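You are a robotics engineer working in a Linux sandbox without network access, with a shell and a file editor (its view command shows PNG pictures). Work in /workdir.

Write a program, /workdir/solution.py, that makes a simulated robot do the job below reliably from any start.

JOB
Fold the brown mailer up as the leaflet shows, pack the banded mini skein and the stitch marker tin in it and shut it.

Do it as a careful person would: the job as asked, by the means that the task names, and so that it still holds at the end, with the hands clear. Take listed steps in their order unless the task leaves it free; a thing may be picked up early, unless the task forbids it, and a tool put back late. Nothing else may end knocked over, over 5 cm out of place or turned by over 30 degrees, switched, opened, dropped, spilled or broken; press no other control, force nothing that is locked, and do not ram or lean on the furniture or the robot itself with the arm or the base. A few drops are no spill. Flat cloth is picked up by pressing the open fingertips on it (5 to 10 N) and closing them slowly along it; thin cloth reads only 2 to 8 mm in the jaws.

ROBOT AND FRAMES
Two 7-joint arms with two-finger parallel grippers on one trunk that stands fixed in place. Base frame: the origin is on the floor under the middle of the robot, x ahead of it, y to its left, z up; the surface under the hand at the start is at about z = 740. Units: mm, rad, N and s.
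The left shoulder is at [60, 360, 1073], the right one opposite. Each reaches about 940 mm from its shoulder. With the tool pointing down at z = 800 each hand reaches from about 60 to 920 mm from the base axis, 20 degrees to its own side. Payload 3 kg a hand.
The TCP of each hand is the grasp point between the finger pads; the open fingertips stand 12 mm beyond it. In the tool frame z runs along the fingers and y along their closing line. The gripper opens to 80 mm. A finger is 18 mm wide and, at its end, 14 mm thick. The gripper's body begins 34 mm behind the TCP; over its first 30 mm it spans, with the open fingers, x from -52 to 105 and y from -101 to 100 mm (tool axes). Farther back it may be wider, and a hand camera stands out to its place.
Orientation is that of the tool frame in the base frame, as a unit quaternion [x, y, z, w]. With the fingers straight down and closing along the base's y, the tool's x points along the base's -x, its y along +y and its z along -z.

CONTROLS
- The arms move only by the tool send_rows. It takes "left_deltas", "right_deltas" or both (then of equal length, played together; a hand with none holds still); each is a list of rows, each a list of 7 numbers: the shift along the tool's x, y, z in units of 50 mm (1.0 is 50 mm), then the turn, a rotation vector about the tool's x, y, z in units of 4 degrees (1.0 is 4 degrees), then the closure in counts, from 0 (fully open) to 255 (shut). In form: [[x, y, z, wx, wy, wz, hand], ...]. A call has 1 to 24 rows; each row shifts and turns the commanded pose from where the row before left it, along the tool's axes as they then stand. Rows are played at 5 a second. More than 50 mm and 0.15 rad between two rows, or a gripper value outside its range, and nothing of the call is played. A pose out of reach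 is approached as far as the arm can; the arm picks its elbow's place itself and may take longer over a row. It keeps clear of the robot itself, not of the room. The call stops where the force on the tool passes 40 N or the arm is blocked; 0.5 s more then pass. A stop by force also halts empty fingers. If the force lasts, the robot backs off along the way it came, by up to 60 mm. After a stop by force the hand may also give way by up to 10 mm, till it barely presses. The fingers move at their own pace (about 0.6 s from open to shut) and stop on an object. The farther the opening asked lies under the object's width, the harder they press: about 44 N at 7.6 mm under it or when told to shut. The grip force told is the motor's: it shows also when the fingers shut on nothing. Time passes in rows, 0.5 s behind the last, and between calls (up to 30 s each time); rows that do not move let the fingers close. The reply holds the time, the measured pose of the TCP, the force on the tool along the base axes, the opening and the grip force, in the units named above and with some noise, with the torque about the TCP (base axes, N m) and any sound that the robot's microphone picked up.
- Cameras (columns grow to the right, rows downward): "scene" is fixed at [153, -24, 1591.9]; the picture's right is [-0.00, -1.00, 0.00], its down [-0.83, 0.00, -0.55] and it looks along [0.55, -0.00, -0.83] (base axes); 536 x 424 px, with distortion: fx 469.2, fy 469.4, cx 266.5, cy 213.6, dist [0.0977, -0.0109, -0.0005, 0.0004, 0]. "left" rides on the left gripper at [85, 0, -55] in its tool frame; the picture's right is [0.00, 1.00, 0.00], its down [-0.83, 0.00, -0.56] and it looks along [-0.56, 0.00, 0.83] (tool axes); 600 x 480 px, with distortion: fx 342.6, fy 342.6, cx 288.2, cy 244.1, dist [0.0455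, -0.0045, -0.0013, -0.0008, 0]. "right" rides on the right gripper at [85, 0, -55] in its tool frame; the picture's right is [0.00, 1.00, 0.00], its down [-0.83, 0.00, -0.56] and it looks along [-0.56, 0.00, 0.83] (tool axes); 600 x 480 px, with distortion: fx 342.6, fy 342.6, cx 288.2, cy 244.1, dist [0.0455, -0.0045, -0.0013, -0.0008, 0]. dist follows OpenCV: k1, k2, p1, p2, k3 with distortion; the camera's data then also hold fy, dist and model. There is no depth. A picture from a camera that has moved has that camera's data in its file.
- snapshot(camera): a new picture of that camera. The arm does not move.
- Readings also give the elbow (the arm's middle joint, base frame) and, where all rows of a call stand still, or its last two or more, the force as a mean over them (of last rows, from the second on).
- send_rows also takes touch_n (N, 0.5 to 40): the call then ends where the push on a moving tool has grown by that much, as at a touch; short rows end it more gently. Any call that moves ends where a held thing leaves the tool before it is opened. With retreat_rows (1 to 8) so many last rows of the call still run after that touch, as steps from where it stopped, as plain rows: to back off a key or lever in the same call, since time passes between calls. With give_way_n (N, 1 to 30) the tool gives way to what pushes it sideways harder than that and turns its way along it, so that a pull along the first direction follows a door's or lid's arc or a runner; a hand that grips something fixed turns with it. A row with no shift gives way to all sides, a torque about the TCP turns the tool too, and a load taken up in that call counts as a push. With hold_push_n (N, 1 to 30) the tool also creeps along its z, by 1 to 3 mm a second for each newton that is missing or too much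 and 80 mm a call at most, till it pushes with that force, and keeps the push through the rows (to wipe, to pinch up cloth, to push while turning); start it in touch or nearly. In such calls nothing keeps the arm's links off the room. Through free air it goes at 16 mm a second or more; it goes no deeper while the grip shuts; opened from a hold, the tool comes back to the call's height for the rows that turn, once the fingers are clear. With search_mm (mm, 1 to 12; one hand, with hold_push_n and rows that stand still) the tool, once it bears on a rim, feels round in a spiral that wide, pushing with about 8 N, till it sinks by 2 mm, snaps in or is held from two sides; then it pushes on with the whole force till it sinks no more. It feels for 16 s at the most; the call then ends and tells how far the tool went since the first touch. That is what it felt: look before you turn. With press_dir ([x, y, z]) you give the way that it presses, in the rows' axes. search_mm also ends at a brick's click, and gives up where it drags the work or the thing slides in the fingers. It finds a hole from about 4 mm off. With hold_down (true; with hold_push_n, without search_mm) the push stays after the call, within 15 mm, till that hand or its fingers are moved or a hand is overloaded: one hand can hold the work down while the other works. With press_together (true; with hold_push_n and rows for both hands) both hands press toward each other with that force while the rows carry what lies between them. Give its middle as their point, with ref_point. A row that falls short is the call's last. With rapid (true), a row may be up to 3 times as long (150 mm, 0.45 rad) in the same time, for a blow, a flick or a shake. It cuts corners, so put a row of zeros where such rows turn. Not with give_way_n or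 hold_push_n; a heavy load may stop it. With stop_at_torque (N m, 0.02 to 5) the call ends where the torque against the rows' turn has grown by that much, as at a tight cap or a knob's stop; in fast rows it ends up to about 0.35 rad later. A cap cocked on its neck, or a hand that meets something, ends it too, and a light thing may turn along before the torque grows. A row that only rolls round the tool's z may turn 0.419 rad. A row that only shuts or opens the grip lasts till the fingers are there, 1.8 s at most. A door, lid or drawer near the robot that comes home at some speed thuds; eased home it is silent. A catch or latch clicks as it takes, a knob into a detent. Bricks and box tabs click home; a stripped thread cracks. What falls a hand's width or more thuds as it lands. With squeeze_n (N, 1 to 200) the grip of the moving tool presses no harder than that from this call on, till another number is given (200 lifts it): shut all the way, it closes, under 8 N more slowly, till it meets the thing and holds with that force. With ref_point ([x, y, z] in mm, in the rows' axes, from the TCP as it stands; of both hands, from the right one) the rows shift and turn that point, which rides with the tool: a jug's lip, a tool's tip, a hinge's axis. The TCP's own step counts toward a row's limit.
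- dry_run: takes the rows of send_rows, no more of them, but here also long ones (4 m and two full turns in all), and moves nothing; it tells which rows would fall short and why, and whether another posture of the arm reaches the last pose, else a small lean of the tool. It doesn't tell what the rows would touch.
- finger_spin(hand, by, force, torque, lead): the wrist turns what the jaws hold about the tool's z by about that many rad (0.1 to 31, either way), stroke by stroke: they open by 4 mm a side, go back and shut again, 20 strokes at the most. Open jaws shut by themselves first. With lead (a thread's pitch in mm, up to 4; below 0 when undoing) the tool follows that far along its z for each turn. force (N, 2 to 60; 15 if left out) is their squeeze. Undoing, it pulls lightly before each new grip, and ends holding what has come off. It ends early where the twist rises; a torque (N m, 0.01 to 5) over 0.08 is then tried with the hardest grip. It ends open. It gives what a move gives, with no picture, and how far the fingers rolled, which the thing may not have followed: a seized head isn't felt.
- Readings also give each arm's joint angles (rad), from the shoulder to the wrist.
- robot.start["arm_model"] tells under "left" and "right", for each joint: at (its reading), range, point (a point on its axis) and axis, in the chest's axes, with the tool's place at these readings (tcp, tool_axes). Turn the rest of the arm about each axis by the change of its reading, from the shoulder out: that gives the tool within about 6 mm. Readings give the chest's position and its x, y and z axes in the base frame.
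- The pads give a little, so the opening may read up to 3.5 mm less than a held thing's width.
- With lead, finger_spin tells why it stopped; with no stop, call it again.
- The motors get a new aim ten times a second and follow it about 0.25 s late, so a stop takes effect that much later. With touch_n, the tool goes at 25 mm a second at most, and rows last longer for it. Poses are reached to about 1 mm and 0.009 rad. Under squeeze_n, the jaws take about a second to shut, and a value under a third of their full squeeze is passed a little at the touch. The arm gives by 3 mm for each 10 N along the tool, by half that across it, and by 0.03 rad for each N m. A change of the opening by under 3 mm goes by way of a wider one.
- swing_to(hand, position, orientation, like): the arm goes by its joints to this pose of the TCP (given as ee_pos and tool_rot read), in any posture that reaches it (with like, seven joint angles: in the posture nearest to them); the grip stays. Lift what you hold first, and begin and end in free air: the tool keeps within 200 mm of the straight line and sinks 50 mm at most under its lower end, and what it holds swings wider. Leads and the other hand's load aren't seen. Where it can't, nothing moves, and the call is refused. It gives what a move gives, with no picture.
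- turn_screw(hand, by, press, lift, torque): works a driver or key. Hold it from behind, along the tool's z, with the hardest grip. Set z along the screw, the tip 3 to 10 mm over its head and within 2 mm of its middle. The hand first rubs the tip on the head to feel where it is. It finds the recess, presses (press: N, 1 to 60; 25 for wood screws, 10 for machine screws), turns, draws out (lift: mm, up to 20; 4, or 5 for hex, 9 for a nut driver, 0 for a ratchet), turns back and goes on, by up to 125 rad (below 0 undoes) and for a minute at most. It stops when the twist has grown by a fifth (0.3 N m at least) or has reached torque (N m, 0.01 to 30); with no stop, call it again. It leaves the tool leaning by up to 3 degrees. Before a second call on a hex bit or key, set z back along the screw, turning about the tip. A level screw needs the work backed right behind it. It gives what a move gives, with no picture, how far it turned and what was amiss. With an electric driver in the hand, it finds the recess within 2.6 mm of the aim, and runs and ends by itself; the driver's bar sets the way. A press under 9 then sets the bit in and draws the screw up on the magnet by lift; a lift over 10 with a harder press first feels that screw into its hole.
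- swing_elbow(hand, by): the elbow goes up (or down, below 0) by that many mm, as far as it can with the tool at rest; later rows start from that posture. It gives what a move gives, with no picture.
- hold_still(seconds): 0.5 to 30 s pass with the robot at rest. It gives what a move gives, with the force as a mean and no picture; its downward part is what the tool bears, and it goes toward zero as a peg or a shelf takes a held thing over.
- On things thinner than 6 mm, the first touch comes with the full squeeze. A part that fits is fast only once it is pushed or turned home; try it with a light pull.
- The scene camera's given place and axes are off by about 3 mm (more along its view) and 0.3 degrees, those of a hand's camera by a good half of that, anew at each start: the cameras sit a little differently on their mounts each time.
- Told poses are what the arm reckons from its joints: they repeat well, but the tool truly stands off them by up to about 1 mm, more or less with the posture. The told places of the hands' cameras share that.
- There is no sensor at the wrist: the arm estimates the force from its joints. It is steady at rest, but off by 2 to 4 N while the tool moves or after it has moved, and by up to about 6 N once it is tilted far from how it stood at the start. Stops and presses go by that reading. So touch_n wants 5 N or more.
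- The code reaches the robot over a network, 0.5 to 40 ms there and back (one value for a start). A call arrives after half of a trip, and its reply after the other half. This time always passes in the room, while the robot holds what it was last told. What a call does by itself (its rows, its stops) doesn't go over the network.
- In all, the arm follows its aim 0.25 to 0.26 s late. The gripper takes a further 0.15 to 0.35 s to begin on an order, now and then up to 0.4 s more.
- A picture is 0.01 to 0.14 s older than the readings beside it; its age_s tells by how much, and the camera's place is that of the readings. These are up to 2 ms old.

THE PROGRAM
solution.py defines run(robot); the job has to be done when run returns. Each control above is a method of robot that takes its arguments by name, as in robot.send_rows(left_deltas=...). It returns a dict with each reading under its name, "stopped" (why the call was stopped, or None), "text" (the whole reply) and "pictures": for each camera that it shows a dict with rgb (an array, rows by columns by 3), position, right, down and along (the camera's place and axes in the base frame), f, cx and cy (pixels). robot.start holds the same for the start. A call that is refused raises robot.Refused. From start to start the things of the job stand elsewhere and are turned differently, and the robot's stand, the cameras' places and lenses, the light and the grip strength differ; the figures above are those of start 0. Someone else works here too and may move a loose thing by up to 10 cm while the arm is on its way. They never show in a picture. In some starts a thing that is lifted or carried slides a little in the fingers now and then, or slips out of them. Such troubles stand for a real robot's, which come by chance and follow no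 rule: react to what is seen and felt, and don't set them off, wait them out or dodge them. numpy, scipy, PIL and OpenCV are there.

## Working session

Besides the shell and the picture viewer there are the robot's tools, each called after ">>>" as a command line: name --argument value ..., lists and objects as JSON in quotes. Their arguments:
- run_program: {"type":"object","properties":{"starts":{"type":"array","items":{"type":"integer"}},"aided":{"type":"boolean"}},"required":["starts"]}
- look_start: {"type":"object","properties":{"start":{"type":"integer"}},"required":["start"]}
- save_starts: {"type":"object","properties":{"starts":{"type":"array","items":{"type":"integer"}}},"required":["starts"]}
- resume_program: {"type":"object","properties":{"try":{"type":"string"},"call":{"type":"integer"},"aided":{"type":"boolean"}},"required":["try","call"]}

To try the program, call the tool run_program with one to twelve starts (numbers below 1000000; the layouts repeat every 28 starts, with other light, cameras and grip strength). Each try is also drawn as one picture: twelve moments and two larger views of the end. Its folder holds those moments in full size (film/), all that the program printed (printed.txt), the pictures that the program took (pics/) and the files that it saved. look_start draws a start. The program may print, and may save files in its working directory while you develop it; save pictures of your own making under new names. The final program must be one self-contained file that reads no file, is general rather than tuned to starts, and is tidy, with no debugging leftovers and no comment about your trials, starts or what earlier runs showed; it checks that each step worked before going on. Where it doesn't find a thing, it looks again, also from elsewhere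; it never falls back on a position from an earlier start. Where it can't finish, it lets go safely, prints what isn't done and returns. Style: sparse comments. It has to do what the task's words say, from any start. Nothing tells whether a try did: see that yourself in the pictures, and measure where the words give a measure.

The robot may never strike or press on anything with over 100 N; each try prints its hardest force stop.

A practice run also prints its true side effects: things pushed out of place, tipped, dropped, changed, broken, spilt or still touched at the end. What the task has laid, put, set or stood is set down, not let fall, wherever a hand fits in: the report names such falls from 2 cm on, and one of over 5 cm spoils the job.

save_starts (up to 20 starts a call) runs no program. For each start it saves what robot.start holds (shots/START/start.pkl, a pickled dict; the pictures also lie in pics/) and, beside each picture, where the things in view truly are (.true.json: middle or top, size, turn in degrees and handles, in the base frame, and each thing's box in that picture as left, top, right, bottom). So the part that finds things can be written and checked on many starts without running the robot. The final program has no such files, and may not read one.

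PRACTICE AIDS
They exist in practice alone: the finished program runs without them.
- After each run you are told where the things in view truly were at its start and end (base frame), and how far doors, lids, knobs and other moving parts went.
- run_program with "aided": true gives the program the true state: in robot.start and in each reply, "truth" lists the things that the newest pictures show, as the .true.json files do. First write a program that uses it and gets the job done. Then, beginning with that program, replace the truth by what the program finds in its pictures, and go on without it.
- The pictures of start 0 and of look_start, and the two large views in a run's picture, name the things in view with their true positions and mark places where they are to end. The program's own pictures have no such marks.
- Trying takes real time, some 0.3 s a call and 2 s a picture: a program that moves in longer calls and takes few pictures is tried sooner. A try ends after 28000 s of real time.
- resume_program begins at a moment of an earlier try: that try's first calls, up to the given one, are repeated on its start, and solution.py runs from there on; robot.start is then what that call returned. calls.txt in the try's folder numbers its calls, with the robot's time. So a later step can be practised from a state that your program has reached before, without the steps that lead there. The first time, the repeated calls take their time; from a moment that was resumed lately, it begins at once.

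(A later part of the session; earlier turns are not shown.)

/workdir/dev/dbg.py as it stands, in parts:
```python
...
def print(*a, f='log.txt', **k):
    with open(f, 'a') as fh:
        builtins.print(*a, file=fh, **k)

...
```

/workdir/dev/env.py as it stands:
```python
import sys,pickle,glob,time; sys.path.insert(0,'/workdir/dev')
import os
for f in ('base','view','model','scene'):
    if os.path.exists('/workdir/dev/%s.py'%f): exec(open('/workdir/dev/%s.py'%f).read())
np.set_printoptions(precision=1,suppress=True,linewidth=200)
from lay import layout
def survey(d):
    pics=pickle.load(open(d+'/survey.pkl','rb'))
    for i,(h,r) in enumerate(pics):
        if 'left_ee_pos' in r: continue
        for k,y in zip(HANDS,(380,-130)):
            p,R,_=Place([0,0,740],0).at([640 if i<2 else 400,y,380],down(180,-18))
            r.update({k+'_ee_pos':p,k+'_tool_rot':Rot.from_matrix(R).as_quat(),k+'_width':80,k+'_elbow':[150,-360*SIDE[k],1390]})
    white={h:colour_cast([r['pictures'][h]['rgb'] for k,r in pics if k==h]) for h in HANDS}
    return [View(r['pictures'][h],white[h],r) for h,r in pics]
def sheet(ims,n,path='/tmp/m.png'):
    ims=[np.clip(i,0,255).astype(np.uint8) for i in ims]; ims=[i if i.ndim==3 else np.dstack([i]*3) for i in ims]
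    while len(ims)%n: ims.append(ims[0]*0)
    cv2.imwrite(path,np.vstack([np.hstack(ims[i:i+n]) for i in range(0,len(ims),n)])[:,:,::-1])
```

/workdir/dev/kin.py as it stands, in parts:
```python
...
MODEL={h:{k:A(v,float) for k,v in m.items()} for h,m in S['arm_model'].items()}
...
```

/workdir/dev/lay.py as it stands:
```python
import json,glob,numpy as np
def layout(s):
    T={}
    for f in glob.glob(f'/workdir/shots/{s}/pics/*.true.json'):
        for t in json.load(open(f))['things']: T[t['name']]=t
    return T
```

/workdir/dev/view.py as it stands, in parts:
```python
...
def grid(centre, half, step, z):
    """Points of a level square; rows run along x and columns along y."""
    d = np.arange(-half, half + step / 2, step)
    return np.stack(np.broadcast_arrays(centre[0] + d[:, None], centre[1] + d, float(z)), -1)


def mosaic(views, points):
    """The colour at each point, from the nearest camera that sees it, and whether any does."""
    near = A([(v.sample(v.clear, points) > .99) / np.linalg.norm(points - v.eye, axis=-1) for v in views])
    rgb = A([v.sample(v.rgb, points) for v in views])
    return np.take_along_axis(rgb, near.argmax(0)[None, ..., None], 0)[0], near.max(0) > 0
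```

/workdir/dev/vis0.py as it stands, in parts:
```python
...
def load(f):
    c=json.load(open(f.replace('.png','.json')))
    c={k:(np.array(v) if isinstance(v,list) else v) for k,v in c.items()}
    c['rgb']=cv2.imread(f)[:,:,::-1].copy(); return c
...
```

>>> run_program --starts '[0,2,5,7,10,11,12,14,17,25]' --aided true

```text
start 0: the program ran to its end; ended at 5 s after 6 calls; force stops 0; side effects: none; picture: runs/055_start0/film.png
truly, at the start (base frame, mm): brown mailer middle [579.0, -9.0, 741.0], turned -148.0 degrees; banded mini skein middle [851.0, 205.0, 752.0], turned 93.0 degrees; brown mailer inside top [581.0, -12.0, 743.0], turned -148.0 degrees; stitch marker tin middle [481.0, -245.0, 749.0], turned -168.0 degrees; brown mailer left front ear middle [629.0, 125.0, 741.0], turned to -0.0 degrees (shut 90.0, open 0.0); brown mailer right lid wing middle [581.0, -212.0, 741.0], turned to 0.0 degrees (shut 90.0, open 0.0); brown mailer left inner wall middle [748.0, 98.0, 741.0], turned to 0.0 degrees (shut 90.0, open 0.0); brown mailer left wall top middle [718.0, 79.0, 741.0], turned to 0.0 degrees (shut 90.0, open 0.0); brown mailer tuck flap middle [715.0, -225.0, 741.0], turned to -0.0 degrees (shut 90.0, open 0.0); brown mailer lid middle [671.0, -155.0, 741.0], turned to -0.0 degrees (shut 90.0, open 0.0); brown mailer left outer wall middle [686.0, 59.0, 741.0], turned to -0.0 degrees (shut 90.0, open 0.0); brown mailer right back ear middle [528.0, -142.0, 741.0], turned to 0.0 degrees (shut 90.0, open 0.0); brown mailer front wall middle [532.0, 65.0, 741.0], turned to 0.0 degrees (shut 90.0, open 0.0); brown mailer back wall middle [626.0, -83.0, 741.0], turned to -0.0 degrees (shut 90.0, open 0.0); mailer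 leaflet middle [915.0, -227.0, 873.0], turned -135.0 degrees; brown mailer left lid wing middle [762.0, -98.0, 741.0], turned to 0.0 degrees (shut 90.0, open 0.0)
truly, at the end (base frame, mm): brown mailer middle [579.0, -9.0, 741.0], turned -148.0 degrees; banded mini skein middle [851.0, 205.0, 752.0], turned 93.0 degrees; brown mailer inside top [581.0, -12.0, 743.0], turned -148.0 degrees; stitch marker tin middle [481.0, -245.0, 749.0], turned -168.0 degrees; brown mailer right inner wall middle [410.0, -115.0, 741.0], turned to 0.0 degrees (shut 90.0, open 0.0); brown mailer right wall top middle [440.0, -96.0, 741.0], turned to 0.0 degrees (shut 90.0, open 0.0); brown mailer right outer wall middle [471.0, -76.0, 741.0], turned to -0.0 degrees (shut 90.0, open 0.0); brown mailer right back ear middle [528.0, -142.0, 741.0], turned to 0.0 degrees (shut 90.0, open 0.0); brown mailer right lid wing middle [581.0, -212.0, 741.0], turned to 0.0 degrees (shut 90.0, open 0.0); brown mailer right front ear middle [437.0, 4.0, 741.0], turned to -0.0 degrees (shut 90.0, open 0.0); brown mailer back wall middle [626.0, -83.0, 741.0], turned to -0.0 degrees (shut 90.0, open 0.0)
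truly, parts that move: brown mailer left front ear turns from 90 (shut) to 0 (open) degrees: -0 at the start, -0 to -0 on the way, -0 at the end; brown mailer right lid wing turns from 90 (shut) to 0 (open) degrees: 0 at the start, 0 to 0 on the way, 0 at the end; brown mailer left inner wall turns from 90 (shut) to 0 (open) degrees: 0 at the start, 0 to 0 on the way, 0 at the end; brown mailer left wall top turns from 90 (shut) to 0 (open) degrees: 0 at the start, 0 to 0 on the way, 0 at the end; brown mailer tuck flap turns from 90 (shut) to 0 (open) degrees: -0 at the start, -0 to -0 on the way, -0 at the end; brown mailer lid turns from 90 (shut) to 0 (open) degrees: -0 at the start, -0 to -0 on the way, -0 at the end; brown mailer left outer wall turns from 90 (shut) to 0 (open) degrees: -0 at the start, -0 to -0 on the way, -0 at the end; brown mailer right back ear turns from 90 (shut) to 0 (open) degrees: 0 at the start, 0 to 0 on the way, 0 at the end

start 2: the program ran to its end; ended at 6 s after 6 calls; force stops 0; side effects: none; picture: runs/055_start2/film.png
truly, at the start (base frame, mm): brown mailer middle [529.0, -101.0, 741.0], turned -166.0 degrees; banded mini skein middle [795.0, 111.0, 752.0], turned -84.0 degrees; brown mailer inside top [530.0, -105.0, 743.0], turned -166.0 degrees; stitch marker tin middle [371.0, -267.0, 749.0], turned -104.0 degrees; brown mailer right lid wing middle [468.0, -295.0, 741.0], turned to 0.0 degrees (shut 90.0, open 0.0); brown mailer right back ear middle [440.0, -212.0, 741.0], turned to 0.0 degrees (shut 90.0, open 0.0); brown mailer lid middle [571.0, -269.0, 741.0], turned to -0.0 degrees (shut 90.0, open 0.0); brown mailer tuck flap middle [591.0, -349.0, 741.0], turned to -0.0 degrees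 (shut 90.0, open 0.0); brown mailer back wall middle [551.0, -186.0, 741.0], turned to -0.0 degrees (shut 90.0, open 0.0); brown mailer right outer wall middle [406.0, -131.0, 741.0], turned to -0.0 degrees (shut 90.0, open 0.0); brown mailer right wall top middle [370.0, -140.0, 741.0], turned to 0.0 degrees (shut 90.0, open 0.0); brown mailer right inner wall middle [335.0, -149.0, 741.0], turned to 0.0 degrees (shut 90.0, open 0.0); brown mailer left lid wing middle [675.0, -243.0, 741.0], turned to 0.0 degrees (shut 90.0, open 0.0); brown mailer left back ear middle [661.0, -157.0, 741.0], turned to 0.0 degrees (shut 90.0, open 0.0); brown mailer right front ear middle [398.0, -45.0, 741.0], turned to -0.0 degrees (shut 90.0, open 0.0); brown mailer left front ear middle [619.0, 10.0, 741.0], turned to -0.0 degrees (shut 90.0, open 0.0)
truly, at the end (base frame, mm): brown mailer middle [529.0, -101.0, 741.0], turned -166.0 degrees; banded mini skein middle [795.0, 111.0, 752.0], turned -84.0 degrees; brown mailer inside top [530.0, -105.0, 743.0], turned -166.0 degrees; stitch marker tin middle [371.0, -267.0, 749.0], turned -104.0 degrees; brown mailer right outer wall middle [406.0, -131.0, 741.0], turned to -0.0 degrees (shut 90.0, open 0.0); brown mailer right back ear middle [440.0, -212.0, 741.0], turned to 0.0 degrees (shut 90.0, open 0.0); brown mailer right wall top middle [370.0, -140.0, 741.0], turned to 0.0 degrees (shut 90.0, open 0.0); brown mailer right inner wall middle [335.0, -149.0, 741.0], turned to 0.0 degrees (shut 90.0, open 0.0); brown mailer back wall middle [551.0, -186.0, 741.0], turned to -0.0 degrees (shut 90.0, open 0.0); brown mailer right front ear middle [398.0, -45.0, 741.0], turned to -0.0 degrees (shut 90.0, open 0.0); brown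 mailer right lid wing middle [468.0, -295.0, 741.0], turned to 0.0 degrees (shut 90.0, open 0.0); brown mailer front wall middle [508.0, -16.0, 741.0], turned to 0.0 degrees (shut 90.0, open 0.0); brown mailer lid middle [571.0, -269.0, 741.0], turned to -0.0 degrees (shut 90.0, open 0.0)
truly, parts that move: brown mailer right lid wing turns from 90 (shut) to 0 (open) degrees: 0 at the start, 0 to 0 on the way, 0 at the end; brown mailer right back ear turns from 90 (shut) to 0 (open) degrees: 0 at the start, 0 to 0 on the way, 0 at the end; brown mailer lid turns from 90 (shut) to 0 (open) degrees: -0 at the start, -0 to -0 on the way, -0 at the end; brown mailer tuck flap turns from 90 (shut) to 0 (open) degrees: -0 at the start, -0 to -0 on the way, -0 at the end; brown mailer back wall turns from 90 (shut) to 0 (open) degrees: -0 at the start, -0 to -0 on the way, -0 at the end; brown mailer right outer wall turns from 90 (shut) to 0 (open) degrees: -0 at the start, -0 to -0 on the way, -0 at the end; brown mailer right wall top turns from 90 (shut) to 0 (open) degrees: 0 at the start, 0 to 0 on the way, 0 at the end; brown mailer right inner wall turns from 90 (shut) to 0 (open) degrees: 0 at the start, 0 to 0 on the way, 0 at the end

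start 5: the program ran to its end; ended at 6 s after 6 calls; force stops 0; side effects: none; picture: runs/055_start5/film.png
truly, at the start (base frame, mm): brown mailer middle [569.0, -4.0, 741.0], turned -112.0 degrees; banded mini skein middle [791.0, 233.0, 752.0], turned 112.0 degrees; brown mailer inside top [573.0, -6.0, 743.0], turned -112.0 degrees; stitch marker tin middle [374.0, -194.0, 749.0], turned -20.0 degrees; brown mailer right lid wing middle [690.0, -168.0, 741.0], turned to 0.0 degrees (shut 90.0, open 0.0); brown mailer right back ear middle [607.0, -142.0, 741.0], turned to 0.0 degrees (shut 90.0, open 0.0); brown mailer right wall top middle [508.0, -156.0, 741.0], turned to 0.0 degrees (shut 90.0, open 0.0); brown mailer right inner wall middle [494.0, -190.0, 741.0], turned to 0.0 degrees (shut 90.0, open 0.0); brown mailer right outer wall middle [522.0, -122.0, 741.0], turned to -0.0 degrees (shut 90.0, open 0.0); brown mailer lid middle [730.0, -69.0, 741.0], turned to -0.0 degrees (shut 90.0, open 0.0); mailer leaflet middle [862.0, -367.0, 873.0], turned -135.0 degrees; brown mailer back wall middle [650.0, -37.0, 741.0], turned to -0.0 degrees (shut 90.0, open 0.0); brown mailer tuck flap middle [806.0, -100.0, 741.0], turned to -0.0 degrees (shut 90.0, open 0.0); brown mailer right front ear middle [447.0, -78.0, 741.0], turned to -0.0 degrees (shut 90.0, open 0.0); brown mailer left lid wing middle [770.0, 30.0, 741.0], turned to 0.0 degrees (shut 90.0, open 0.0); brown mailer front wall middle [488.0, 28.0, 741.0], turned to 0.0 degrees (shut 90.0, open 0.0)
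truly, at the end (base frame, mm): brown mailer middle [569.0, -4.0, 741.0], turned -112.0 degrees; banded mini skein middle [791.0, 233.0, 752.0], turned 112.0 degrees; brown mailer inside top [573.0, -6.0, 743.0], turned -112.0 degrees; stitch marker tin middle [374.0, -194.0, 749.0], turned -20.0 degrees; brown mailer right inner wall middle [494.0, -190.0, 741.0], turned to 0.0 degrees (shut 90.0, open 0.0); brown mailer right wall top middle [508.0, -156.0, 741.0], turned to 0.0 degrees (shut 90.0, open 0.0); brown mailer right front ear middle [447.0, -78.0, 741.0], turned to -0.0 degrees (shut 90.0, open 0.0); brown mailer right outer wall middle [522.0, -122.0, 741.0], turned to -0.0 degrees (shut 90.0, open 0.0); brown mailer right back ear middle [607.0, -142.0, 741.0], turned to 0.0 degrees (shut 90.0, open 0.0); brown mailer front wall middle [488.0, 28.0, 741.0], turned to 0.0 degrees (shut 90.0, open 0.0)
truly, parts that move: brown mailer right lid wing turns from 90 (shut) to 0 (open) degrees: 0 at the start, 0 to 0 on the way, 0 at the end; brown mailer right back ear turns from 90 (shut) to 0 (open) degrees: 0 at the start, 0 to 0 on the way, 0 at the end; brown mailer right wall top turns from 90 (shut) to 0 (open) degrees: 0 at the start, 0 to 0 on the way, 0 at the end; brown mailer right inner wall turns from 90 (shut) to 0 (open) degrees: 0 at the start, 0 to 0 on the way, 0 at the end; brown mailer right outer wall turns from 90 (shut) to 0 (open) degrees: -0 at the start, -0 to -0 on the way, -0 at the end; brown mailer lid turns from 90 (shut) to 0 (open) degrees: -0 at the start, -0 to -0 on the way, -0 at the end; brown mailer back wall turns from 90 (shut) to 0 (open) degrees: -0 at the start, -0 to -0 on the way, -0 at the end; brown mailer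 tuck flap turns from 90 (shut) to 0 (open) degrees: -0 at the start, -0 to -0 on the way, -0 at the end

start 7: the program ran to its end; ended at 6 s after 6 calls; force stops 0; side effects: none; picture: runs/055_start7/film.png
truly, at the start (base frame, mm): brown mailer middle [659.0, -144.0, 741.0], turned 122.0 degrees; banded mini skein middle [882.0, 65.0, 752.0], turned -137.0 degrees; brown mailer inside top [656.0, -147.0, 743.0], turned 122.0 degrees; stitch marker tin middle [368.0, -337.0, 749.0], turned 52.0 degrees; brown mailer left lid wing middle [570.0, -327.0, 741.0], turned to 0.0 degrees (shut 90.0, open 0.0); brown mailer tuck flap middle [443.0, -281.0, 741.0], turned to -0.0 degrees (shut 90.0, open 0.0); brown mailer lid middle [513.0, -237.0, 741.0], turned to -0.0 degrees (shut 90.0, open 0.0); brown mailer right inner wall middle [552.0, 25.0, 741.0], turned to 0.0 degrees (shut 90.0, open 0.0); brown mailer left back ear middle [647.0, -287.0, 741.0], turned to 0.0 degrees (shut 90.0, open 0.0); brown mailer right wall top middle [571.0, -6.0, 741.0], turned to 0.0 degrees (shut 90.0, open 0.0); brown mailer back wall middle [585.0, -191.0, 741.0], turned to -0.0 degrees (shut 90.0, open 0.0); brown mailer right outer wall middle [591.0, -37.0, 741.0], turned to -0.0 degrees (shut 90.0, open 0.0); brown mailer right lid wing middle [455.0, -147.0, 741.0], turned to 0.0 degrees (shut 90.0, open 0.0); brown mailer right front ear middle [671.0, -2.0, 741.0], turned to -0.0 degrees (shut 90.0, open 0.0); brown mailer right back ear middle [525.0, -94.0, 741.0], turned to 0.0 degrees (shut 90.0, open 0.0); brown mailer left outer wall middle [727.0, -252.0, 741.0], turned to -0.0 degrees (shut 90.0, open 0.0)
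truly, at the end (base frame, mm): brown mailer middle [659.0, -144.0, 741.0], turned 122.0 degrees; banded mini skein middle [882.0, 65.0, 752.0], turned -137.0 degrees; brown mailer inside top [656.0, -147.0, 743.0], turned 122.0 degrees; stitch marker tin middle [368.0, -337.0, 749.0], turned 52.0 degrees; brown mailer right lid wing middle [455.0, -147.0, 741.0], turned to 0.0 degrees (shut 90.0, open 0.0); brown mailer lid middle [513.0, -237.0, 741.0], turned to -0.0 degrees (shut 90.0, open 0.0); brown mailer tuck flap middle [443.0, -281.0, 741.0], turned to -0.0 degrees (shut 90.0, open 0.0); brown mailer right back ear middle [525.0, -94.0, 741.0], turned to 0.0 degrees (shut 90.0, open 0.0); brown mailer back wall middle [585.0, -191.0, 741.0], turned to -0.0 degrees (shut 90.0, open 0.0); brown mailer right outer wall middle [591.0, -37.0, 741.0], turned to -0.0 degrees (shut 90.0, open 0.0); brown mailer left lid wing middle [570.0, -327.0, 741.0], turned to 0.0 degrees (shut 90.0, open 0.0); brown mailer right wall top middle [571.0, -6.0, 741.0], turned to 0.0 degrees (shut 90.0, open 0.0)
truly, parts that move: brown mailer left lid wing turns from 90 (shut) to 0 (open) degrees: 0 at the start, 0 to 0 on the way, 0 at the end; brown mailer tuck flap turns from 90 (shut) to 0 (open) degrees: -0 at the start, -0 to -0 on the way, -0 at the end; brown mailer lid turns from 90 (shut) to 0 (open) degrees: -0 at the start, -0 to -0 on the way, -0 at the end; brown mailer right inner wall turns from 90 (shut) to 0 (open) degrees: 0 at the start, 0 to 0 on the way, 0 at the end; brown mailer left back ear turns from 90 (shut) to 0 (open) degrees: 0 at the start, 0 to 0 on the way, 0 at the end; brown mailer right wall top turns from 90 (shut) to 0 (open) degrees: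 0 at the start, 0 to 0 on the way, 0 at the end; brown mailer back wall turns from 90 (shut) to 0 (open) degrees: -0 at the start, -0 to -0 on the way, -0 at the end; brown mailer right outer wall turns from 90 (shut) to 0 (open) degrees: -0 at the start, -0 to -0 on the way, -0 at the end

start 10: the program ran to its end; ended at 5 s after 6 calls; force stops 0; side effects: none; picture: runs/055_start10/film.png
truly, at the start (base frame, mm): brown mailer middle [411.0, 291.0, 741.0], turned -53.0 degrees; banded mini skein middle [412.0, 589.0, 752.0], turned -20.0 degrees; brown mailer inside top [414.0, 294.0, 743.0], turned -53.0 degrees; stitch marker tin middle [389.0, 12.0, 749.0], turned 51.0 degrees; brown mailer left back ear middle [411.0, 434.0, 741.0], turned to 0.0 degrees (shut 90.0, open 0.0); brown mailer left inner wall middle [290.0, 451.0, 741.0], turned to 0.0 degrees (shut 90.0, open 0.0); brown mailer left lid wing middle [485.0, 481.0, 741.0], turned to 0.0 degrees (shut 90.0, open 0.0); brown mailer left wall top middle [312.0, 422.0, 741.0], turned to 0.0 degrees (shut 90.0, open 0.0); brown mailer left outer wall middle [334.0, 393.0, 741.0], turned to -0.0 degrees (shut 90.0, open 0.0); brown mailer back wall middle [481.0, 344.0, 741.0], turned to -0.0 degrees (shut 90.0, open 0.0); brown mailer lid middle [549.0, 396.0, 741.0], turned to -0.0 degrees (shut 90.0, open 0.0); brown mailer left front ear middle [273.0, 330.0, 741.0], turned to -0.0 degrees (shut 90.0, open 0.0); brown mailer right inner wall middle [531.0, 132.0, 741.0], turned to 0.0 degrees (shut 90.0, open 0.0); mailer leaflet middle [792.0, 218.0, 873.0], turned -91.0 degrees; brown mailer right wall top middle [509.0, 160.0, 741.0], turned to 0.0 degrees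 (shut 90.0, open 0.0); brown mailer tuck flap middle [615.0, 445.0, 741.0], turned to -0.0 degrees (shut 90.0, open 0.0)
truly, at the end (base frame, mm): brown mailer middle [411.0, 291.0, 741.0], turned -53.0 degrees; banded mini skein middle [412.0, 589.0, 752.0], turned -20.0 degrees; brown mailer inside top [414.0, 294.0, 743.0], turned -53.0 degrees; stitch marker tin middle [389.0, 12.0, 749.0], turned 51.0 degrees; brown mailer left back ear middle [411.0, 434.0, 741.0], turned to 0.0 degrees (shut 90.0, open 0.0); brown mailer back wall middle [481.0, 344.0, 741.0], turned to -0.0 degrees (shut 90.0, open 0.0); brown mailer left outer wall middle [334.0, 393.0, 741.0], turned to -0.0 degrees (shut 90.0, open 0.0); brown mailer left lid wing middle [485.0, 481.0, 741.0], turned to 0.0 degrees (shut 90.0, open 0.0); brown mailer left wall top middle [312.0, 422.0, 741.0], turned to 0.0 degrees (shut 90.0, open 0.0); brown mailer lid middle [549.0, 396.0, 741.0], turned to -0.0 degrees (shut 90.0, open 0.0); brown mailer left inner wall middle [290.0, 451.0, 741.0], turned to 0.0 degrees (shut 90.0, open 0.0); brown mailer left front ear middle [273.0, 330.0, 741.0], turned to -0.0 degrees (shut 90.0, open 0.0); brown mailer front wall middle [341.0, 239.0, 741.0], turned to 0.0 degrees (shut 90.0, open 0.0); brown mailer right back ear middle [548.0, 252.0, 741.0], turned to 0.0 degrees (shut 90.0, open 0.0); brown mailer tuck flap middle [615.0, 445.0, 741.0], turned to -0.0 degrees (shut 90.0, open 0.0); brown mailer right lid wing middle [613.0, 310.0, 741.0], turned to 0.0 degrees (shut 90.0, open 0.0)
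truly, parts that move: brown mailer left back ear turns from 90 (shut) to 0 (open) degrees: 0 at the start, 0 to 0 on the way, 0 at the end; brown mailer left inner wall turns from 90 (shut) to 0 (open) degrees: 0 at the start, 0 to 0 on the way, 0 at the end; brown mailer left lid wing turns from 90 (shut) to 0 (open) degrees: 0 at the start, 0 to 0 on the way, 0 at the end; brown mailer left wall top turns from 90 (shut) to 0 (open) degrees: 0 at the start, 0 to 0 on the way, 0 at the end; brown mailer left outer wall turns from 90 (shut) to 0 (open) degrees: -0 at the start, -0 to -0 on the way, -0 at the end; brown mailer back wall turns from 90 (shut) to 0 (open) degrees: -0 at the start, -0 to -0 on the way, -0 at the end; brown mailer lid turns from 90 (shut) to 0 (open) degrees: -0 at the start, -0 to -0 on the way, -0 at the end; brown mailer left front ear turns from 90 (shut) to 0 (open) degrees: -0 at the start, -0 to -0 on the way, -0 at the end

start 11: the program ran to its end; ended at 5 s after 6 calls; force stops 0; side effects: none; picture: runs/055_start11/film.png
truly, at the start (base frame, mm): brown mailer middle [601.0, -38.0, 741.0], turned -19.0 degrees; banded mini skein middle [780.0, 256.0, 752.0], turned -46.0 degrees; brown mailer inside top [602.0, -34.0, 743.0], turned -19.0 degrees; stitch marker tin middle [366.0, -315.0, 749.0], turned -62.0 degrees; brown mailer left lid wing middle [556.0, 161.0, 741.0], turned to 0.0 degrees (shut 90.0, open 0.0); brown mailer tuck flap middle [684.0, 204.0, 741.0], turned to -0.0 degrees (shut 90.0, open 0.0); brown mailer lid middle [657.0, 126.0, 741.0], turned to -0.0 degrees (shut 90.0, open 0.0); brown mailer left back ear middle [521.0, 81.0, 741.0], turned to 0.0 degrees (shut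 90.0, open 0.0); brown mailer back wall middle [629.0, 45.0, 741.0], turned to -0.0 degrees (shut 90.0, open 0.0); brown mailer left outer wall middle [481.0, 3.0, 741.0], turned to -0.0 degrees (shut 90.0, open 0.0); brown mailer left wall top middle [446.0, 15.0, 741.0], turned to -0.0 degrees (shut 90.0, open 0.0); brown mailer left inner wall middle [412.0, 27.0, 741.0], turned to -0.0 degrees (shut 90.0, open 0.0); brown mailer right lid wing middle [758.0, 92.0, 741.0], turned to 0.0 degrees (shut 90.0, open 0.0); brown mailer front wall middle [573.0, -120.0, 741.0], turned to 0.0 degrees (shut 90.0, open 0.0); brown mailer left front ear middle [465.0, -82.0, 741.0], turned to -0.0 degrees (shut 90.0, open 0.0); brown mailer right back ear middle [737.0, 7.0, 741.0], turned to 0.0 degrees (shut 90.0, open 0.0)
truly, at the end (base frame, mm): brown mailer middle [601.0, -38.0, 741.0], turned -19.0 degrees; banded mini skein middle [780.0, 256.0, 752.0], turned -46.0 degrees; brown mailer inside top [602.0, -34.0, 743.0], turned -19.0 degrees; stitch marker tin middle [366.0, -315.0, 749.0], turned -62.0 degrees; brown mailer left front ear middle [465.0, -82.0, 741.0], turned to -0.0 degrees (shut 90.0, open 0.0); brown mailer front wall middle [573.0, -120.0, 741.0], turned to 0.0 degrees (shut 90.0, open 0.0); brown mailer left outer wall middle [481.0, 3.0, 741.0], turned to -0.0 degrees (shut 90.0, open 0.0); brown mailer left wall top middle [446.0, 15.0, 741.0], turned to -0.0 degrees (shut 90.0, open 0.0); brown mailer left inner wall middle [412.0, 27.0, 741.0], turned to -0.0 degrees (shut 90.0, open 0.0)
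truly, parts that move: brown mailer left lid wing turns from 90 (shut) to 0 (open) degrees: 0 at the start, 0 to 0 on the way, 0 at the end; brown mailer tuck flap turns from 90 (shut) to 0 (open) degrees: -0 at the start, -0 to -0 on the way, -0 at the end; brown mailer lid turns from 90 (shut) to 0 (open) degrees: -0 at the start, -0 to -0 on the way, -0 at the end; brown mailer left back ear turns from 90 (shut) to 0 (open) degrees: 0 at the start, 0 to 0 on the way, 0 at the end; brown mailer back wall turns from 90 (shut) to 0 (open) degrees: -0 at the start, -0 to -0 on the way, -0 at the end; brown mailer left outer wall turns from 90 (shut) to 0 (open) degrees: -0 at the start, -0 to -0 on the way, -0 at the end; brown mailer left wall top turns from 90 (shut) to 0 (open) degrees: -0 at the start, -0 to -0 on the way, -0 at the end; brown mailer left inner wall turns from 90 (shut) to 0 (open) degrees: -0 at the start, -0 to -0 on the way, -0 at the end

start 12: the program ran to its end; ended at 4 s after 6 calls; force stops 0; side effects: none; picture: runs/055_start12/film.png
truly, at the start (base frame, mm): brown mailer middle [485.0, 24.0, 741.0], turned -131.0 degrees; banded mini skein middle [382.0, 272.0, 752.0], turned 139.0 degrees; brown mailer inside top [488.0, 21.0, 743.0], turned -131.0 degrees; stitch marker tin middle [432.0, -263.0, 749.0], turned -127.0 degrees; brown mailer right lid wing middle [547.0, -170.0, 741.0], turned to 0.0 degrees (shut 90.0, open 0.0); brown mailer right back ear middle [476.0, -119.0, 741.0], turned to 0.0 degrees (shut 90.0, open 0.0); brown mailer lid middle [616.0, -89.0, 741.0], turned to -0.0 degrees (shut 90.0, open 0.0); brown mailer right wall top middle [378.0, -101.0, 741.0], turned to 0.0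 degrees (shut 90.0, open 0.0); brown mailer right inner wall middle [355.0, -128.0, 741.0], turned to 0.0 degrees (shut 90.0, open 0.0); brown mailer tuck flap middle [679.0, -142.0, 741.0], turned to -0.0 degrees (shut 90.0, open 0.0); brown mailer right outer wall middle [402.0, -73.0, 741.0], turned to -0.0 degrees (shut 90.0, open 0.0); brown mailer back wall middle [551.0, -33.0, 741.0], turned to -0.0 degrees (shut 90.0, open 0.0); brown mailer left inner wall middle [614.0, 176.0, 741.0], turned to 0.0 degrees (shut 90.0, open 0.0); brown mailer left front ear middle [493.0, 166.0, 741.0], turned to -0.0 degrees (shut 90.0, open 0.0); brown mailer left wall top middle [591.0, 148.0, 741.0], turned to 0.0 degrees (shut 90.0, open 0.0); brown mailer left outer wall middle [567.0, 120.0, 741.0], turned to -0.0 degrees (shut 90.0, open 0.0)
truly, at the end (base frame, mm): brown mailer middle [485.0, 24.0, 741.0], turned -131.0 degrees; banded mini skein middle [382.0, 272.0, 752.0], turned 139.0 degrees; brown mailer inside top [488.0, 21.0, 743.0], turned -131.0 degrees; stitch marker tin middle [432.0, -263.0, 749.0], turned -127.0 degrees; brown mailer right back ear middle [476.0, -119.0, 741.0], turned to 0.0 degrees (shut 90.0, open 0.0); brown mailer right inner wall middle [355.0, -128.0, 741.0], turned to 0.0 degrees (shut 90.0, open 0.0); brown mailer right wall top middle [378.0, -101.0, 741.0], turned to 0.0 degrees (shut 90.0, open 0.0); brown mailer right outer wall middle [402.0, -73.0, 741.0], turned to -0.0 degrees (shut 90.0, open 0.0); pink toddler t-shirt middle [430.0, 573.0, 762.0], its own corners (two of the hem, then the upper outer ends) [[486.0, 618.0, 756.0], [483.0, 586.0, 741.0], [427.0, 601.0, 741.0], [484.0, 469.0, 741.0]], the middle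 of its top edge [395.0, 557.0, 744.0], 23% lying open; brown mailer right lid wing middle [547.0, -170.0, 741.0], turned to 0.0 degrees (shut 90.0, open 0.0); brown mailer right front ear middle [345.0, -7.0, 741.0], turned to -0.0 degrees (shut 90.0, open 0.0); brown mailer back wall middle [551.0, -33.0, 741.0], turned to -0.0 degrees (shut 90.0, open 0.0); brown mailer lid middle [616.0, -89.0, 741.0], turned to -0.0 degrees (shut 90.0, open 0.0)
truly, parts that move: brown mailer right lid wing turns from 90 (shut) to 0 (open) degrees: 0 at the start, 0 to 0 on the way, 0 at the end; brown mailer right back ear turns from 90 (shut) to 0 (open) degrees: 0 at the start, 0 to 0 on the way, 0 at the end; brown mailer lid turns from 90 (shut) to 0 (open) degrees: -0 at the start, -0 to -0 on the way, -0 at the end; brown mailer right wall top turns from 90 (shut) to 0 (open) degrees: 0 at the start, 0 to 0 on the way, 0 at the end; brown mailer right inner wall turns from 90 (shut) to 0 (open) degrees: 0 at the start, 0 to 0 on the way, 0 at the end; brown mailer tuck flap turns from 90 (shut) to 0 (open) degrees: -0 at the start, -0 to -0 on the way, -0 at the end; brown mailer right outer wall turns from 90 (shut) to 0 (open) degrees: -0 at the start, -0 to -0 on the way, -0 at the end; brown mailer back wall turns from 90 (shut) to 0 (open) degrees: -0 at the start, -0 to -0 on the way, -0 at the end

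start 14: the program ran to its end; ended at 5 s after 6 calls; force stops 0; side effects: none; picture: runs/055_start14/film.png
truly, at the start (base frame, mm): brown mailer middle [610.0, -8.0, 741.0], turned -137.0 degrees; banded mini skein middle [751.0, 282.0, 752.0], turned -16.0 degrees; brown mailer inside top [613.0, -11.0, 743.0], turned -137.0 degrees; stitch marker tin middle [561.0, -301.0, 749.0], turned -149.0 degrees; brown mailer right back ear middle [585.0, -149.0, 741.0], turned to 0.0 degrees (shut 90.0, open 0.0); brown mailer right inner wall middle [464.0, -145.0, 741.0], turned to 0.0 degrees (shut 90.0, open 0.0); brown mailer right wall top middle [490.0, -120.0, 741.0], turned to -0.0 degrees (shut 90.0, open 0.0); brown mailer right outer wall middle [517.0, -95.0, 741.0], turned to -0.0 degrees (shut 90.0, open 0.0); brown mailer right lid wing middle [650.0, -208.0, 741.0], turned to 0.0 degrees (shut 90.0, open 0.0); brown mailer left front ear middle [635.0, 132.0, 741.0], turned to -0.0 degrees (shut 90.0, open 0.0); brown mailer front wall middle [551.0, 55.0, 741.0], turned to 0.0 degrees (shut 90.0, open 0.0); brown mailer right front ear middle [468.0, -23.0, 741.0], turned to -0.0 degrees (shut 90.0, open 0.0); brown mailer back wall middle [670.0, -73.0, 741.0], turned to -0.0 degrees (shut 90.0, open 0.0); brown mailer left outer wall middle [703.0, 78.0, 741.0], turned to -0.0 degrees (shut 90.0, open 0.0); brown mailer left wall top middle [730.0, 103.0, 741.0], turned to 0.0 degrees (shut 90.0, open 0.0); brown mailer lid middle [728.0, -135.0, 741.0], turned to -0.0 degrees (shut 90.0, open 0.0)
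truly, at the end (base frame, mm): brown mailer middle [610.0, -8.0, 741.0], turned -137.0 degrees; banded mini skein middle [751.0, 282.0, 752.0], turned -16.0 degrees; brown mailer inside top [613.0, -11.0, 743.0], turned -137.0 degrees; stitch marker tin middle [561.0, -301.0, 749.0], turned -149.0 degrees; brown mailer right inner wall middle [464.0, -145.0, 741.0], turned to 0.0 degrees (shut 90.0, open 0.0); brown mailer right wall top middle [490.0, -120.0, 741.0], turned to -0.0 degrees (shut 90.0, open 0.0); brown mailer right outer wall middle [517.0, -95.0, 741.0], turned to -0.0 degrees (shut 90.0, open 0.0); pink toddler t-shirt middle [580.0, 522.0, 762.0], its own corners (two of the hem, then the upper outer ends) [[636.0, 568.0, 756.0], [633.0, 536.0, 741.0], [577.0, 551.0, 741.0], [634.0, 419.0, 741.0]], the middle of its top edge [546.0, 506.0, 744.0], 23% lying open; brown mailer right front ear middle [468.0, -23.0, 741.0], turned to -0.0 degrees (shut 90.0, open 0.0); brown mailer right back ear middle [585.0, -149.0, 741.0], turned to 0.0 degrees (shut 90.0, open 0.0)
truly, parts that move: brown mailer right back ear turns from 90 (shut) to 0 (open) degrees: 0 at the start, 0 to 0 on the way, 0 at the end; brown mailer right inner wall turns from 90 (shut) to 0 (open) degrees: 0 at the start, 0 to 0 on the way, 0 at the end; brown mailer right wall top turns from 90 (shut) to 0 (open) degrees: -0 at the start, -0 to -0 on the way, -0 at the end; brown mailer right outer wall turns from 90 (shut) to 0 (open) degrees: -0 at the start, -0 to -0 on the way, -0 at the end; brown mailer right lid wing turns from 90 (shut) to 0 (open) degrees: 0 at the start, 0 to 0 on the way, 0 at the end; brown mailer left front ear turns from 90 (shut) to 0 (open)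 degrees: -0 at the start, -0 to -0 on the way, -0 at the end; brown mailer front wall turns from 90 (shut) to 0 (open) degrees: 0 at the start, 0 to 0 on the way, 0 at the end; brown mailer right front ear turns from 90 (shut) to 0 (open) degrees: -0 at the start, -0 to -0 on the way, -0 at the end

start 17: the program ran to its end; ended at 6 s after 6 calls; force stops 0; side effects: none; picture: runs/055_start17/film.png
truly, at the start (base frame, mm): brown mailer middle [562.0, -142.0, 741.0], turned -156.0 degrees; banded mini skein middle [847.0, 32.0, 752.0], turned -63.0 degrees; brown mailer inside top [564.0, -146.0, 743.0], turned -156.0 degrees; stitch marker tin middle [314.0, -255.0, 749.0], turned 8.0 degrees; brown mailer right lid wing middle [536.0, -344.0, 741.0], turned to 0.0 degrees (shut 90.0, open 0.0); brown mailer right back ear middle [494.0, -267.0, 741.0], turned to 0.0 degrees (shut 90.0, open 0.0); brown mailer lid middle [633.0, -300.0, 741.0], turned to -0.0 degrees (shut 90.0, open 0.0); brown mailer tuck flap middle [667.0, -375.0, 741.0], turned to -0.0 degrees (shut 90.0, open 0.0); brown mailer right inner wall middle [380.0, -225.0, 741.0], turned to 0.0 degrees (shut 90.0, open 0.0); brown mailer right wall top middle [413.0, -210.0, 741.0], turned to 0.0 degrees (shut 90.0, open 0.0); brown mailer left front ear middle [630.0, -17.0, 741.0], turned to -0.0 degrees (shut 90.0, open 0.0); brown mailer right outer wall middle [446.0, -194.0, 741.0], turned to -0.0 degrees (shut 90.0, open 0.0); brown mailer back wall middle [598.0, -222.0, 741.0], turned to -0.0 degrees (shut 90.0, open 0.0); brown mailer front wall middle [526.0, -63.0, 741.0], turned to 0.0 degrees (shut 90.0, open 0.0); brown mailer left outer wall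 middle [678.0, -90.0, 741.0], turned to -0.0 degrees (shut 90.0, open 0.0); brown mailer left wall top middle [711.0, -75.0, 741.0], turned to 0.0 degrees (shut 90.0, open 0.0)
truly, at the end (base frame, mm): brown mailer middle [562.0, -142.0, 741.0], turned -156.0 degrees; banded mini skein middle [847.0, 32.0, 752.0], turned -63.0 degrees; brown mailer inside top [564.0, -146.0, 743.0], turned -156.0 degrees; stitch marker tin middle [314.0, -255.0, 749.0], turned 8.0 degrees; brown mailer right outer wall middle [446.0, -194.0, 741.0], turned to -0.0 degrees (shut 90.0, open 0.0); brown mailer right wall top middle [413.0, -210.0, 741.0], turned to 0.0 degrees (shut 90.0, open 0.0); brown mailer right front ear middle [423.0, -111.0, 741.0], turned to -0.0 degrees (shut 90.0, open 0.0); brown mailer right inner wall middle [380.0, -225.0, 741.0], turned to 0.0 degrees (shut 90.0, open 0.0); brown mailer right back ear middle [494.0, -267.0, 741.0], turned to 0.0 degrees (shut 90.0, open 0.0); brown mailer front wall middle [526.0, -63.0, 741.0], turned to 0.0 degrees (shut 90.0, open 0.0); brown mailer back wall middle [598.0, -222.0, 741.0], turned to -0.0 degrees (shut 90.0, open 0.0); brown mailer right lid wing middle [536.0, -344.0, 741.0], turned to 0.0 degrees (shut 90.0, open 0.0)
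truly, parts that move: brown mailer right lid wing turns from 90 (shut) to 0 (open) degrees: 0 at the start, 0 to 0 on the way, 0 at the end; brown mailer right back ear turns from 90 (shut) to 0 (open) degrees: 0 at the start, 0 to 0 on the way, 0 at the end; brown mailer lid turns from 90 (shut) to 0 (open) degrees: -0 at the start, -0 to -0 on the way, -0 at the end; brown mailer tuck flap turns from 90 (shut) to 0 (open) degrees: -0 at the start, -0 to -0 on the way, -0 at the end; brown mailer right inner wall turns from 90 (shut) to 0 (open) degrees: 0 at the start, 0 to 0 on the way, 0 at the end; brown mailer right wall top turns from 90 (shut) to 0 (open) degrees: 0 at the start, 0 to 0 on the way, 0 at the end; brown mailer left front ear turns from 90 (shut) to 0 (open) degrees: -0 at the start, -0 to -0 on the way, -0 at the end; brown mailer right outer wall turns from 90 (shut) to 0 (open) degrees: -0 at the start, -0 to -0 on the way, -0 at the end

start 25: the program ran to its end; ended at 6 s after 6 calls; force stops 0; side effects: none; picture: runs/055_start25/film.png
truly, at the start (base frame, mm): brown mailer middle [642.0, 58.0, 741.0], turned -165.0 degrees; banded mini skein middle [840.0, 354.0, 752.0], turned 66.0 degrees; brown mailer inside top [643.0, 54.0, 743.0], turned -165.0 degrees; stitch marker tin middle [535.0, -246.0, 749.0], turned 104.0 degrees; brown mailer right lid wing middle [584.0, -137.0, 741.0], turned to 0.0 degrees (shut 90.0, open 0.0); brown mailer tuck flap middle [708.0, -189.0, 741.0], turned to -0.0 degrees (shut 90.0, open 0.0); brown mailer lid middle [687.0, -110.0, 741.0], turned to -0.0 degrees (shut 90.0, open 0.0); brown mailer right back ear middle [554.0, -55.0, 741.0], turned to 0.0 degrees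 (shut 90.0, open 0.0); brown mailer back wall middle [665.0, -27.0, 741.0], turned to -0.0 degrees (shut 90.0, open 0.0); mailer leaflet middle [913.0, -213.0, 873.0], turned -131.0 degrees; brown mailer left lid wing middle [790.0, -82.0, 741.0], turned to 0.0 degrees (shut 90.0, open 0.0); brown mailer right outer wall middle [519.0, 25.0, 741.0], turned to -0.0 degrees (shut 90.0, open 0.0); brown mailer right wall top middle [484.0, 15.0, 741.0], turned to 0.0 degrees (shut 90.0, open 0.0); brown mailer left back ear middle [774.0, 4.0, 741.0], turned to 0.0 degrees (shut 90.0, open 0.0); brown mailer right inner wall middle [449.0, 6.0, 741.0], turned to 0.0 degrees (shut 90.0, open 0.0); brown mailer left outer wall middle [764.0, 91.0, 741.0], turned to -0.0 degrees (shut 90.0, open 0.0)
truly, at the end (base frame, mm): brown mailer middle [642.0, 58.0, 741.0], turned -165.0 degrees; banded mini skein middle [840.0, 354.0, 752.0], turned 66.0 degrees; brown mailer inside top [643.0, 54.0, 743.0], turned -165.0 degrees; stitch marker tin middle [535.0, -246.0, 749.0], turned 104.0 degrees; brown mailer right lid wing middle [584.0, -137.0, 741.0], turned to 0.0 degrees (shut 90.0, open 0.0); brown mailer right back ear middle [554.0, -55.0, 741.0], turned to 0.0 degrees (shut 90.0, open 0.0); brown mailer right inner wall middle [449.0, 6.0, 741.0], turned to 0.0 degrees (shut 90.0, open 0.0); brown mailer right wall top middle [484.0, 15.0, 741.0], turned to 0.0 degrees (shut 90.0, open 0.0); brown mailer right outer wall middle [519.0, 25.0, 741.0], turned to -0.0 degrees (shut 90.0, open 0.0)
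truly, parts that move: brown mailer right lid wing turns from 90 (shut) to 0 (open) degrees: 0 at the start, 0 to 0 on the way, 0 at the end; brown mailer tuck flap turns from 90 (shut) to 0 (open) degrees: -0 at the start, -0 to -0 on the way, -0 at the end; brown mailer lid turns from 90 (shut) to 0 (open) degrees: -0 at the start, -0 to -0 on the way, -0 at the end; brown mailer right back ear turns from 90 (shut) to 0 (open) degrees: 0 at the start, 0 to 0 on the way, 0 at the end; brown mailer back wall turns from 90 (shut) to 0 (open) degrees: -0 at the start, -0 to -0 on the way, -0 at the end; brown mailer left lid wing turns from 90 (shut) to 0 (open) degrees: 0 at the start, 0 to 0 on the way, 0 at the end; brown mailer right outer wall turns from 90 (shut) to 0 (open) degrees: -0 at the start, -0 to -0 on the way, -0 at the end; brown mailer right wall top turns from 90 (shut) to 0 (open) degrees: 0 at the start, 0 to 0 on the way, 0 at the end
```

```bash
cd /workdir && cat > /tmp/a.py <<'EOF'
exec(open('/workdir/dev/env.py').read())
ims=[]
for d in sorted(glob.glob('runs/055*')):
    V=survey(d); G=grid((650,100),700,4,740)
    rgb,seen=mosaic(V,G); im=(rgb*seen[...,None])[::-1,::-1][25:-40].copy()
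    cv2.putText(im,d[14:],(5,20),0,.7,(255,255,0),2); ims.append(im)
sheet(ims,4)
EOF
python3 /tmp/a.py
```

```text
(no output)
```

View /tmp/m.png

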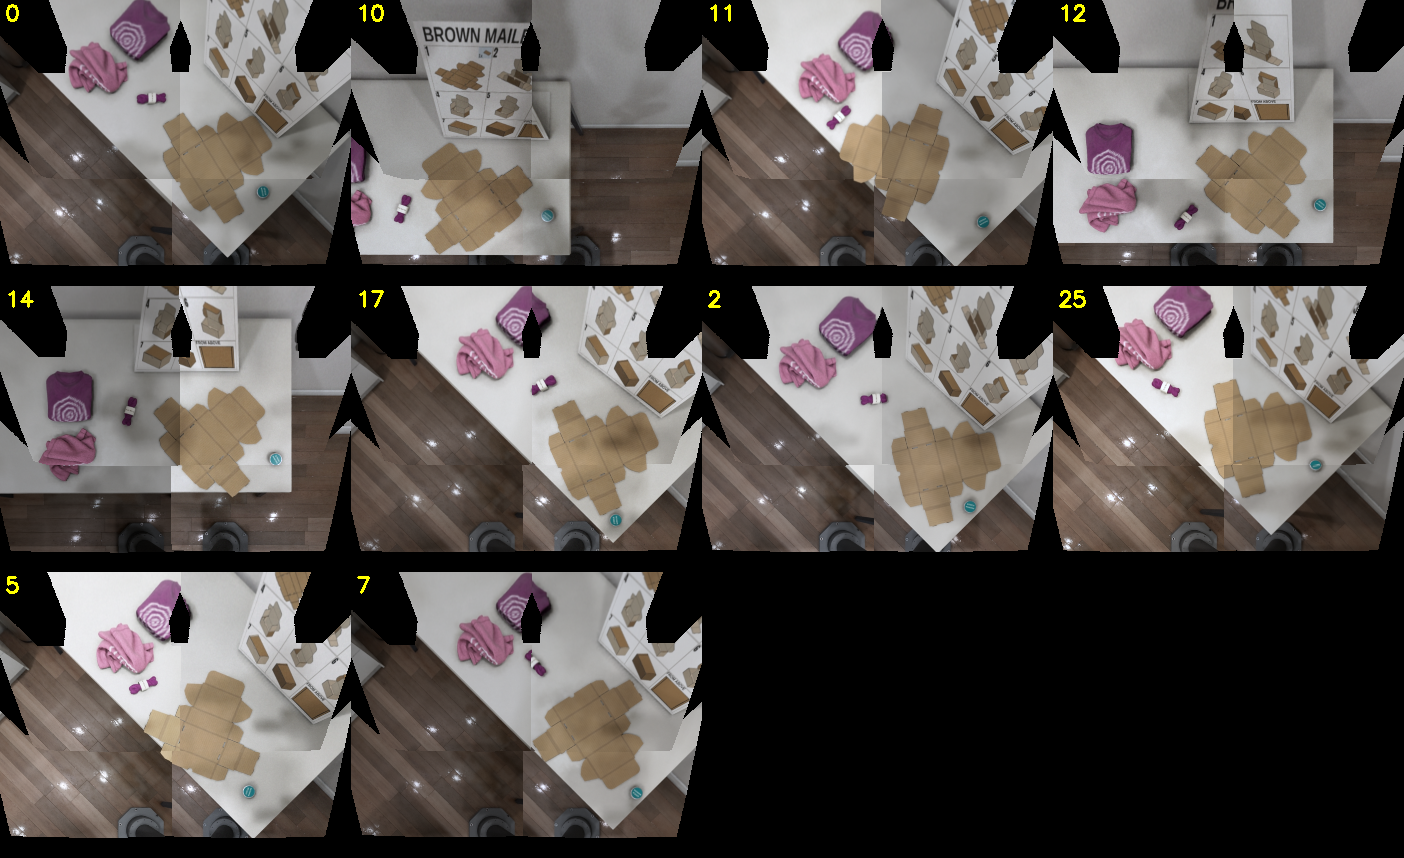

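```bash
cd /workdir && cat > dev/k3.py <<'EOF'
import pickle,numpy as np,sys
sys.path.insert(0,'/workdir/dev')
from kin import MODEL
R=pickle.load(open('/workdir/dev/feas.pkl','rb')); lo,hi=MODEL['left']['range'].T
for yaw in sorted({p[2] for p in R}):
    print('yaw',yaw, ''.join('%-22d'%y for y in (300,200,100,0,-100,-200)))
    for x in range(680,379,-50):
        s='%d   '%x
        for y in (300,200,100,0,-100,-200):
            o=R.get((x,y,yaw))
            if not o: s+=' '*22; continue
            bad=sorted([(max(v[2],v[3]*100),k) for k,v in o.items() if v[2]>1 or v[3]>.01],reverse=True)
            if bad: t='X%d %s.%s %d'%(len(bad),bad[0][1][0][:8],bad[0][1][1][0],bad[0][0])
            else:
                v,k=max((v[4],k) for k,v in o.items())
                t='ok v%.1f q4>%.1f d%d'%(v,min(v[0][3] for v in o.values()),min(v[5] for v in o.values()))
            s+='%-22s'%t
        print(s)
EOF
sleep 420; python3 dev/k3.py
```

```text
yaw -130 300                   200                   100                   0                     -100                  -200                  
680                                                                                                                                       
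630                                                                                                                                       
580                                                                                                                                       
530                                                                                                                                       
480   X9 crease.r 357       X7 crease.r 220       X8 crease.r 261       X9 crease.r 168       X7 crease.r 338       X10 rollr.l 122       
430   X4 crease.r 238       X3 crease.r 411       X5 crease.r 372       X8 crease.r 285       X14 crease.r 196      X13 crease.r 140      
380   X5 earsr.r 154        X6 crease.r 318       X5 crease.r 142       X13 earsr.r 140       X14 crease.r 315      X12 crease.r 235      
yaw -110 300                   200                   100                   0                     -100                  -200                  
680   X14 crease.r 436      X12 trans.r 243       X11 crease.r 198      X9 trans.r 161        X9 trans.r 213        X10 trans.r 208       
630   X11 crease.r 395      X12 crease.r 226      X11 trans.r 155       X9 trans.r 285        X8 trans.r 278        X8 trans.r 259        
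580   X11 crease.r 307      X12 trans.r 242       X11 trans.r 277       X8 trans.r 303        X7 tuck_in.r 197      X7 tuck_in.r 220      
530   X12 crease.r 325      X12 crease.r 552      X10 trans.r 360       X8 pull_bac.r 167     ok v0.5 q4>0.9 d15    ok v0.4 q4>0.9 d15    
480   X11 crease.r 236      X12 trans.r 312       X7 crease.r 478       X4 crease.r 83        X1 crease.r 149       ok v0.7 q4>1.3 d15    
430   X9 crease.r 272       X11 crease.r 268      X4 crease.r 348       X6 front.l 44         X4 crease.r 180       X5 crease.r 94        
380   X10 trans.r 330       X8 crease.r 248       X8 crease.r 357       X5 crease.r 71        X9 earsr.r 121        X9 earsr.r 128        
yaw -90 300                   200                   100                   0                     -100                  -200                  
680   X13 trans.r 366       X9 trans.r 308        X6 trans.r 252        X6 trans.r 213        X6 trans.r 181        X7 trans.r 156        
630   X11 trans.r 324       X9 trans.r 262        X6 trans.r 211        X6 trans.r 168        X6 trans.r 162        X6 tuck_in.r 159      
580   X10 trans.r 283       X9 trans.r 218        X7 trans.r 205        X6 trans.r 116        X6 trans.r 217        X5 trans.r 197        
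530   X11 trans.r 249       X9 trans.r 189        X8 trans.r 236        X6 tuck_in.r 190      X5 trans.r 263        X1 tuck_in.r 9        
480   X10 trans.r 208       X6 trans.r 143        X8 tuck_in.r 157      X6 trans.r 304        ok v0.6 q4>0.9 d15    ok v0.4 q4>1.2 d2     
430   X13 trans.r 215       X11 trans.r 277       X7 tuck_in.r 186      ok v0.5 q4>1.0 d15    ok v0.8 q4>1.3 d15    ok v0.7 q4>1.5 d15    
380   X15 crease.r 161      X15 tuck_in.r 143     X5 tuck_in.l 75       X1 crease.r 130       X4 crease.r 26        X3 raisel.r 59        
```

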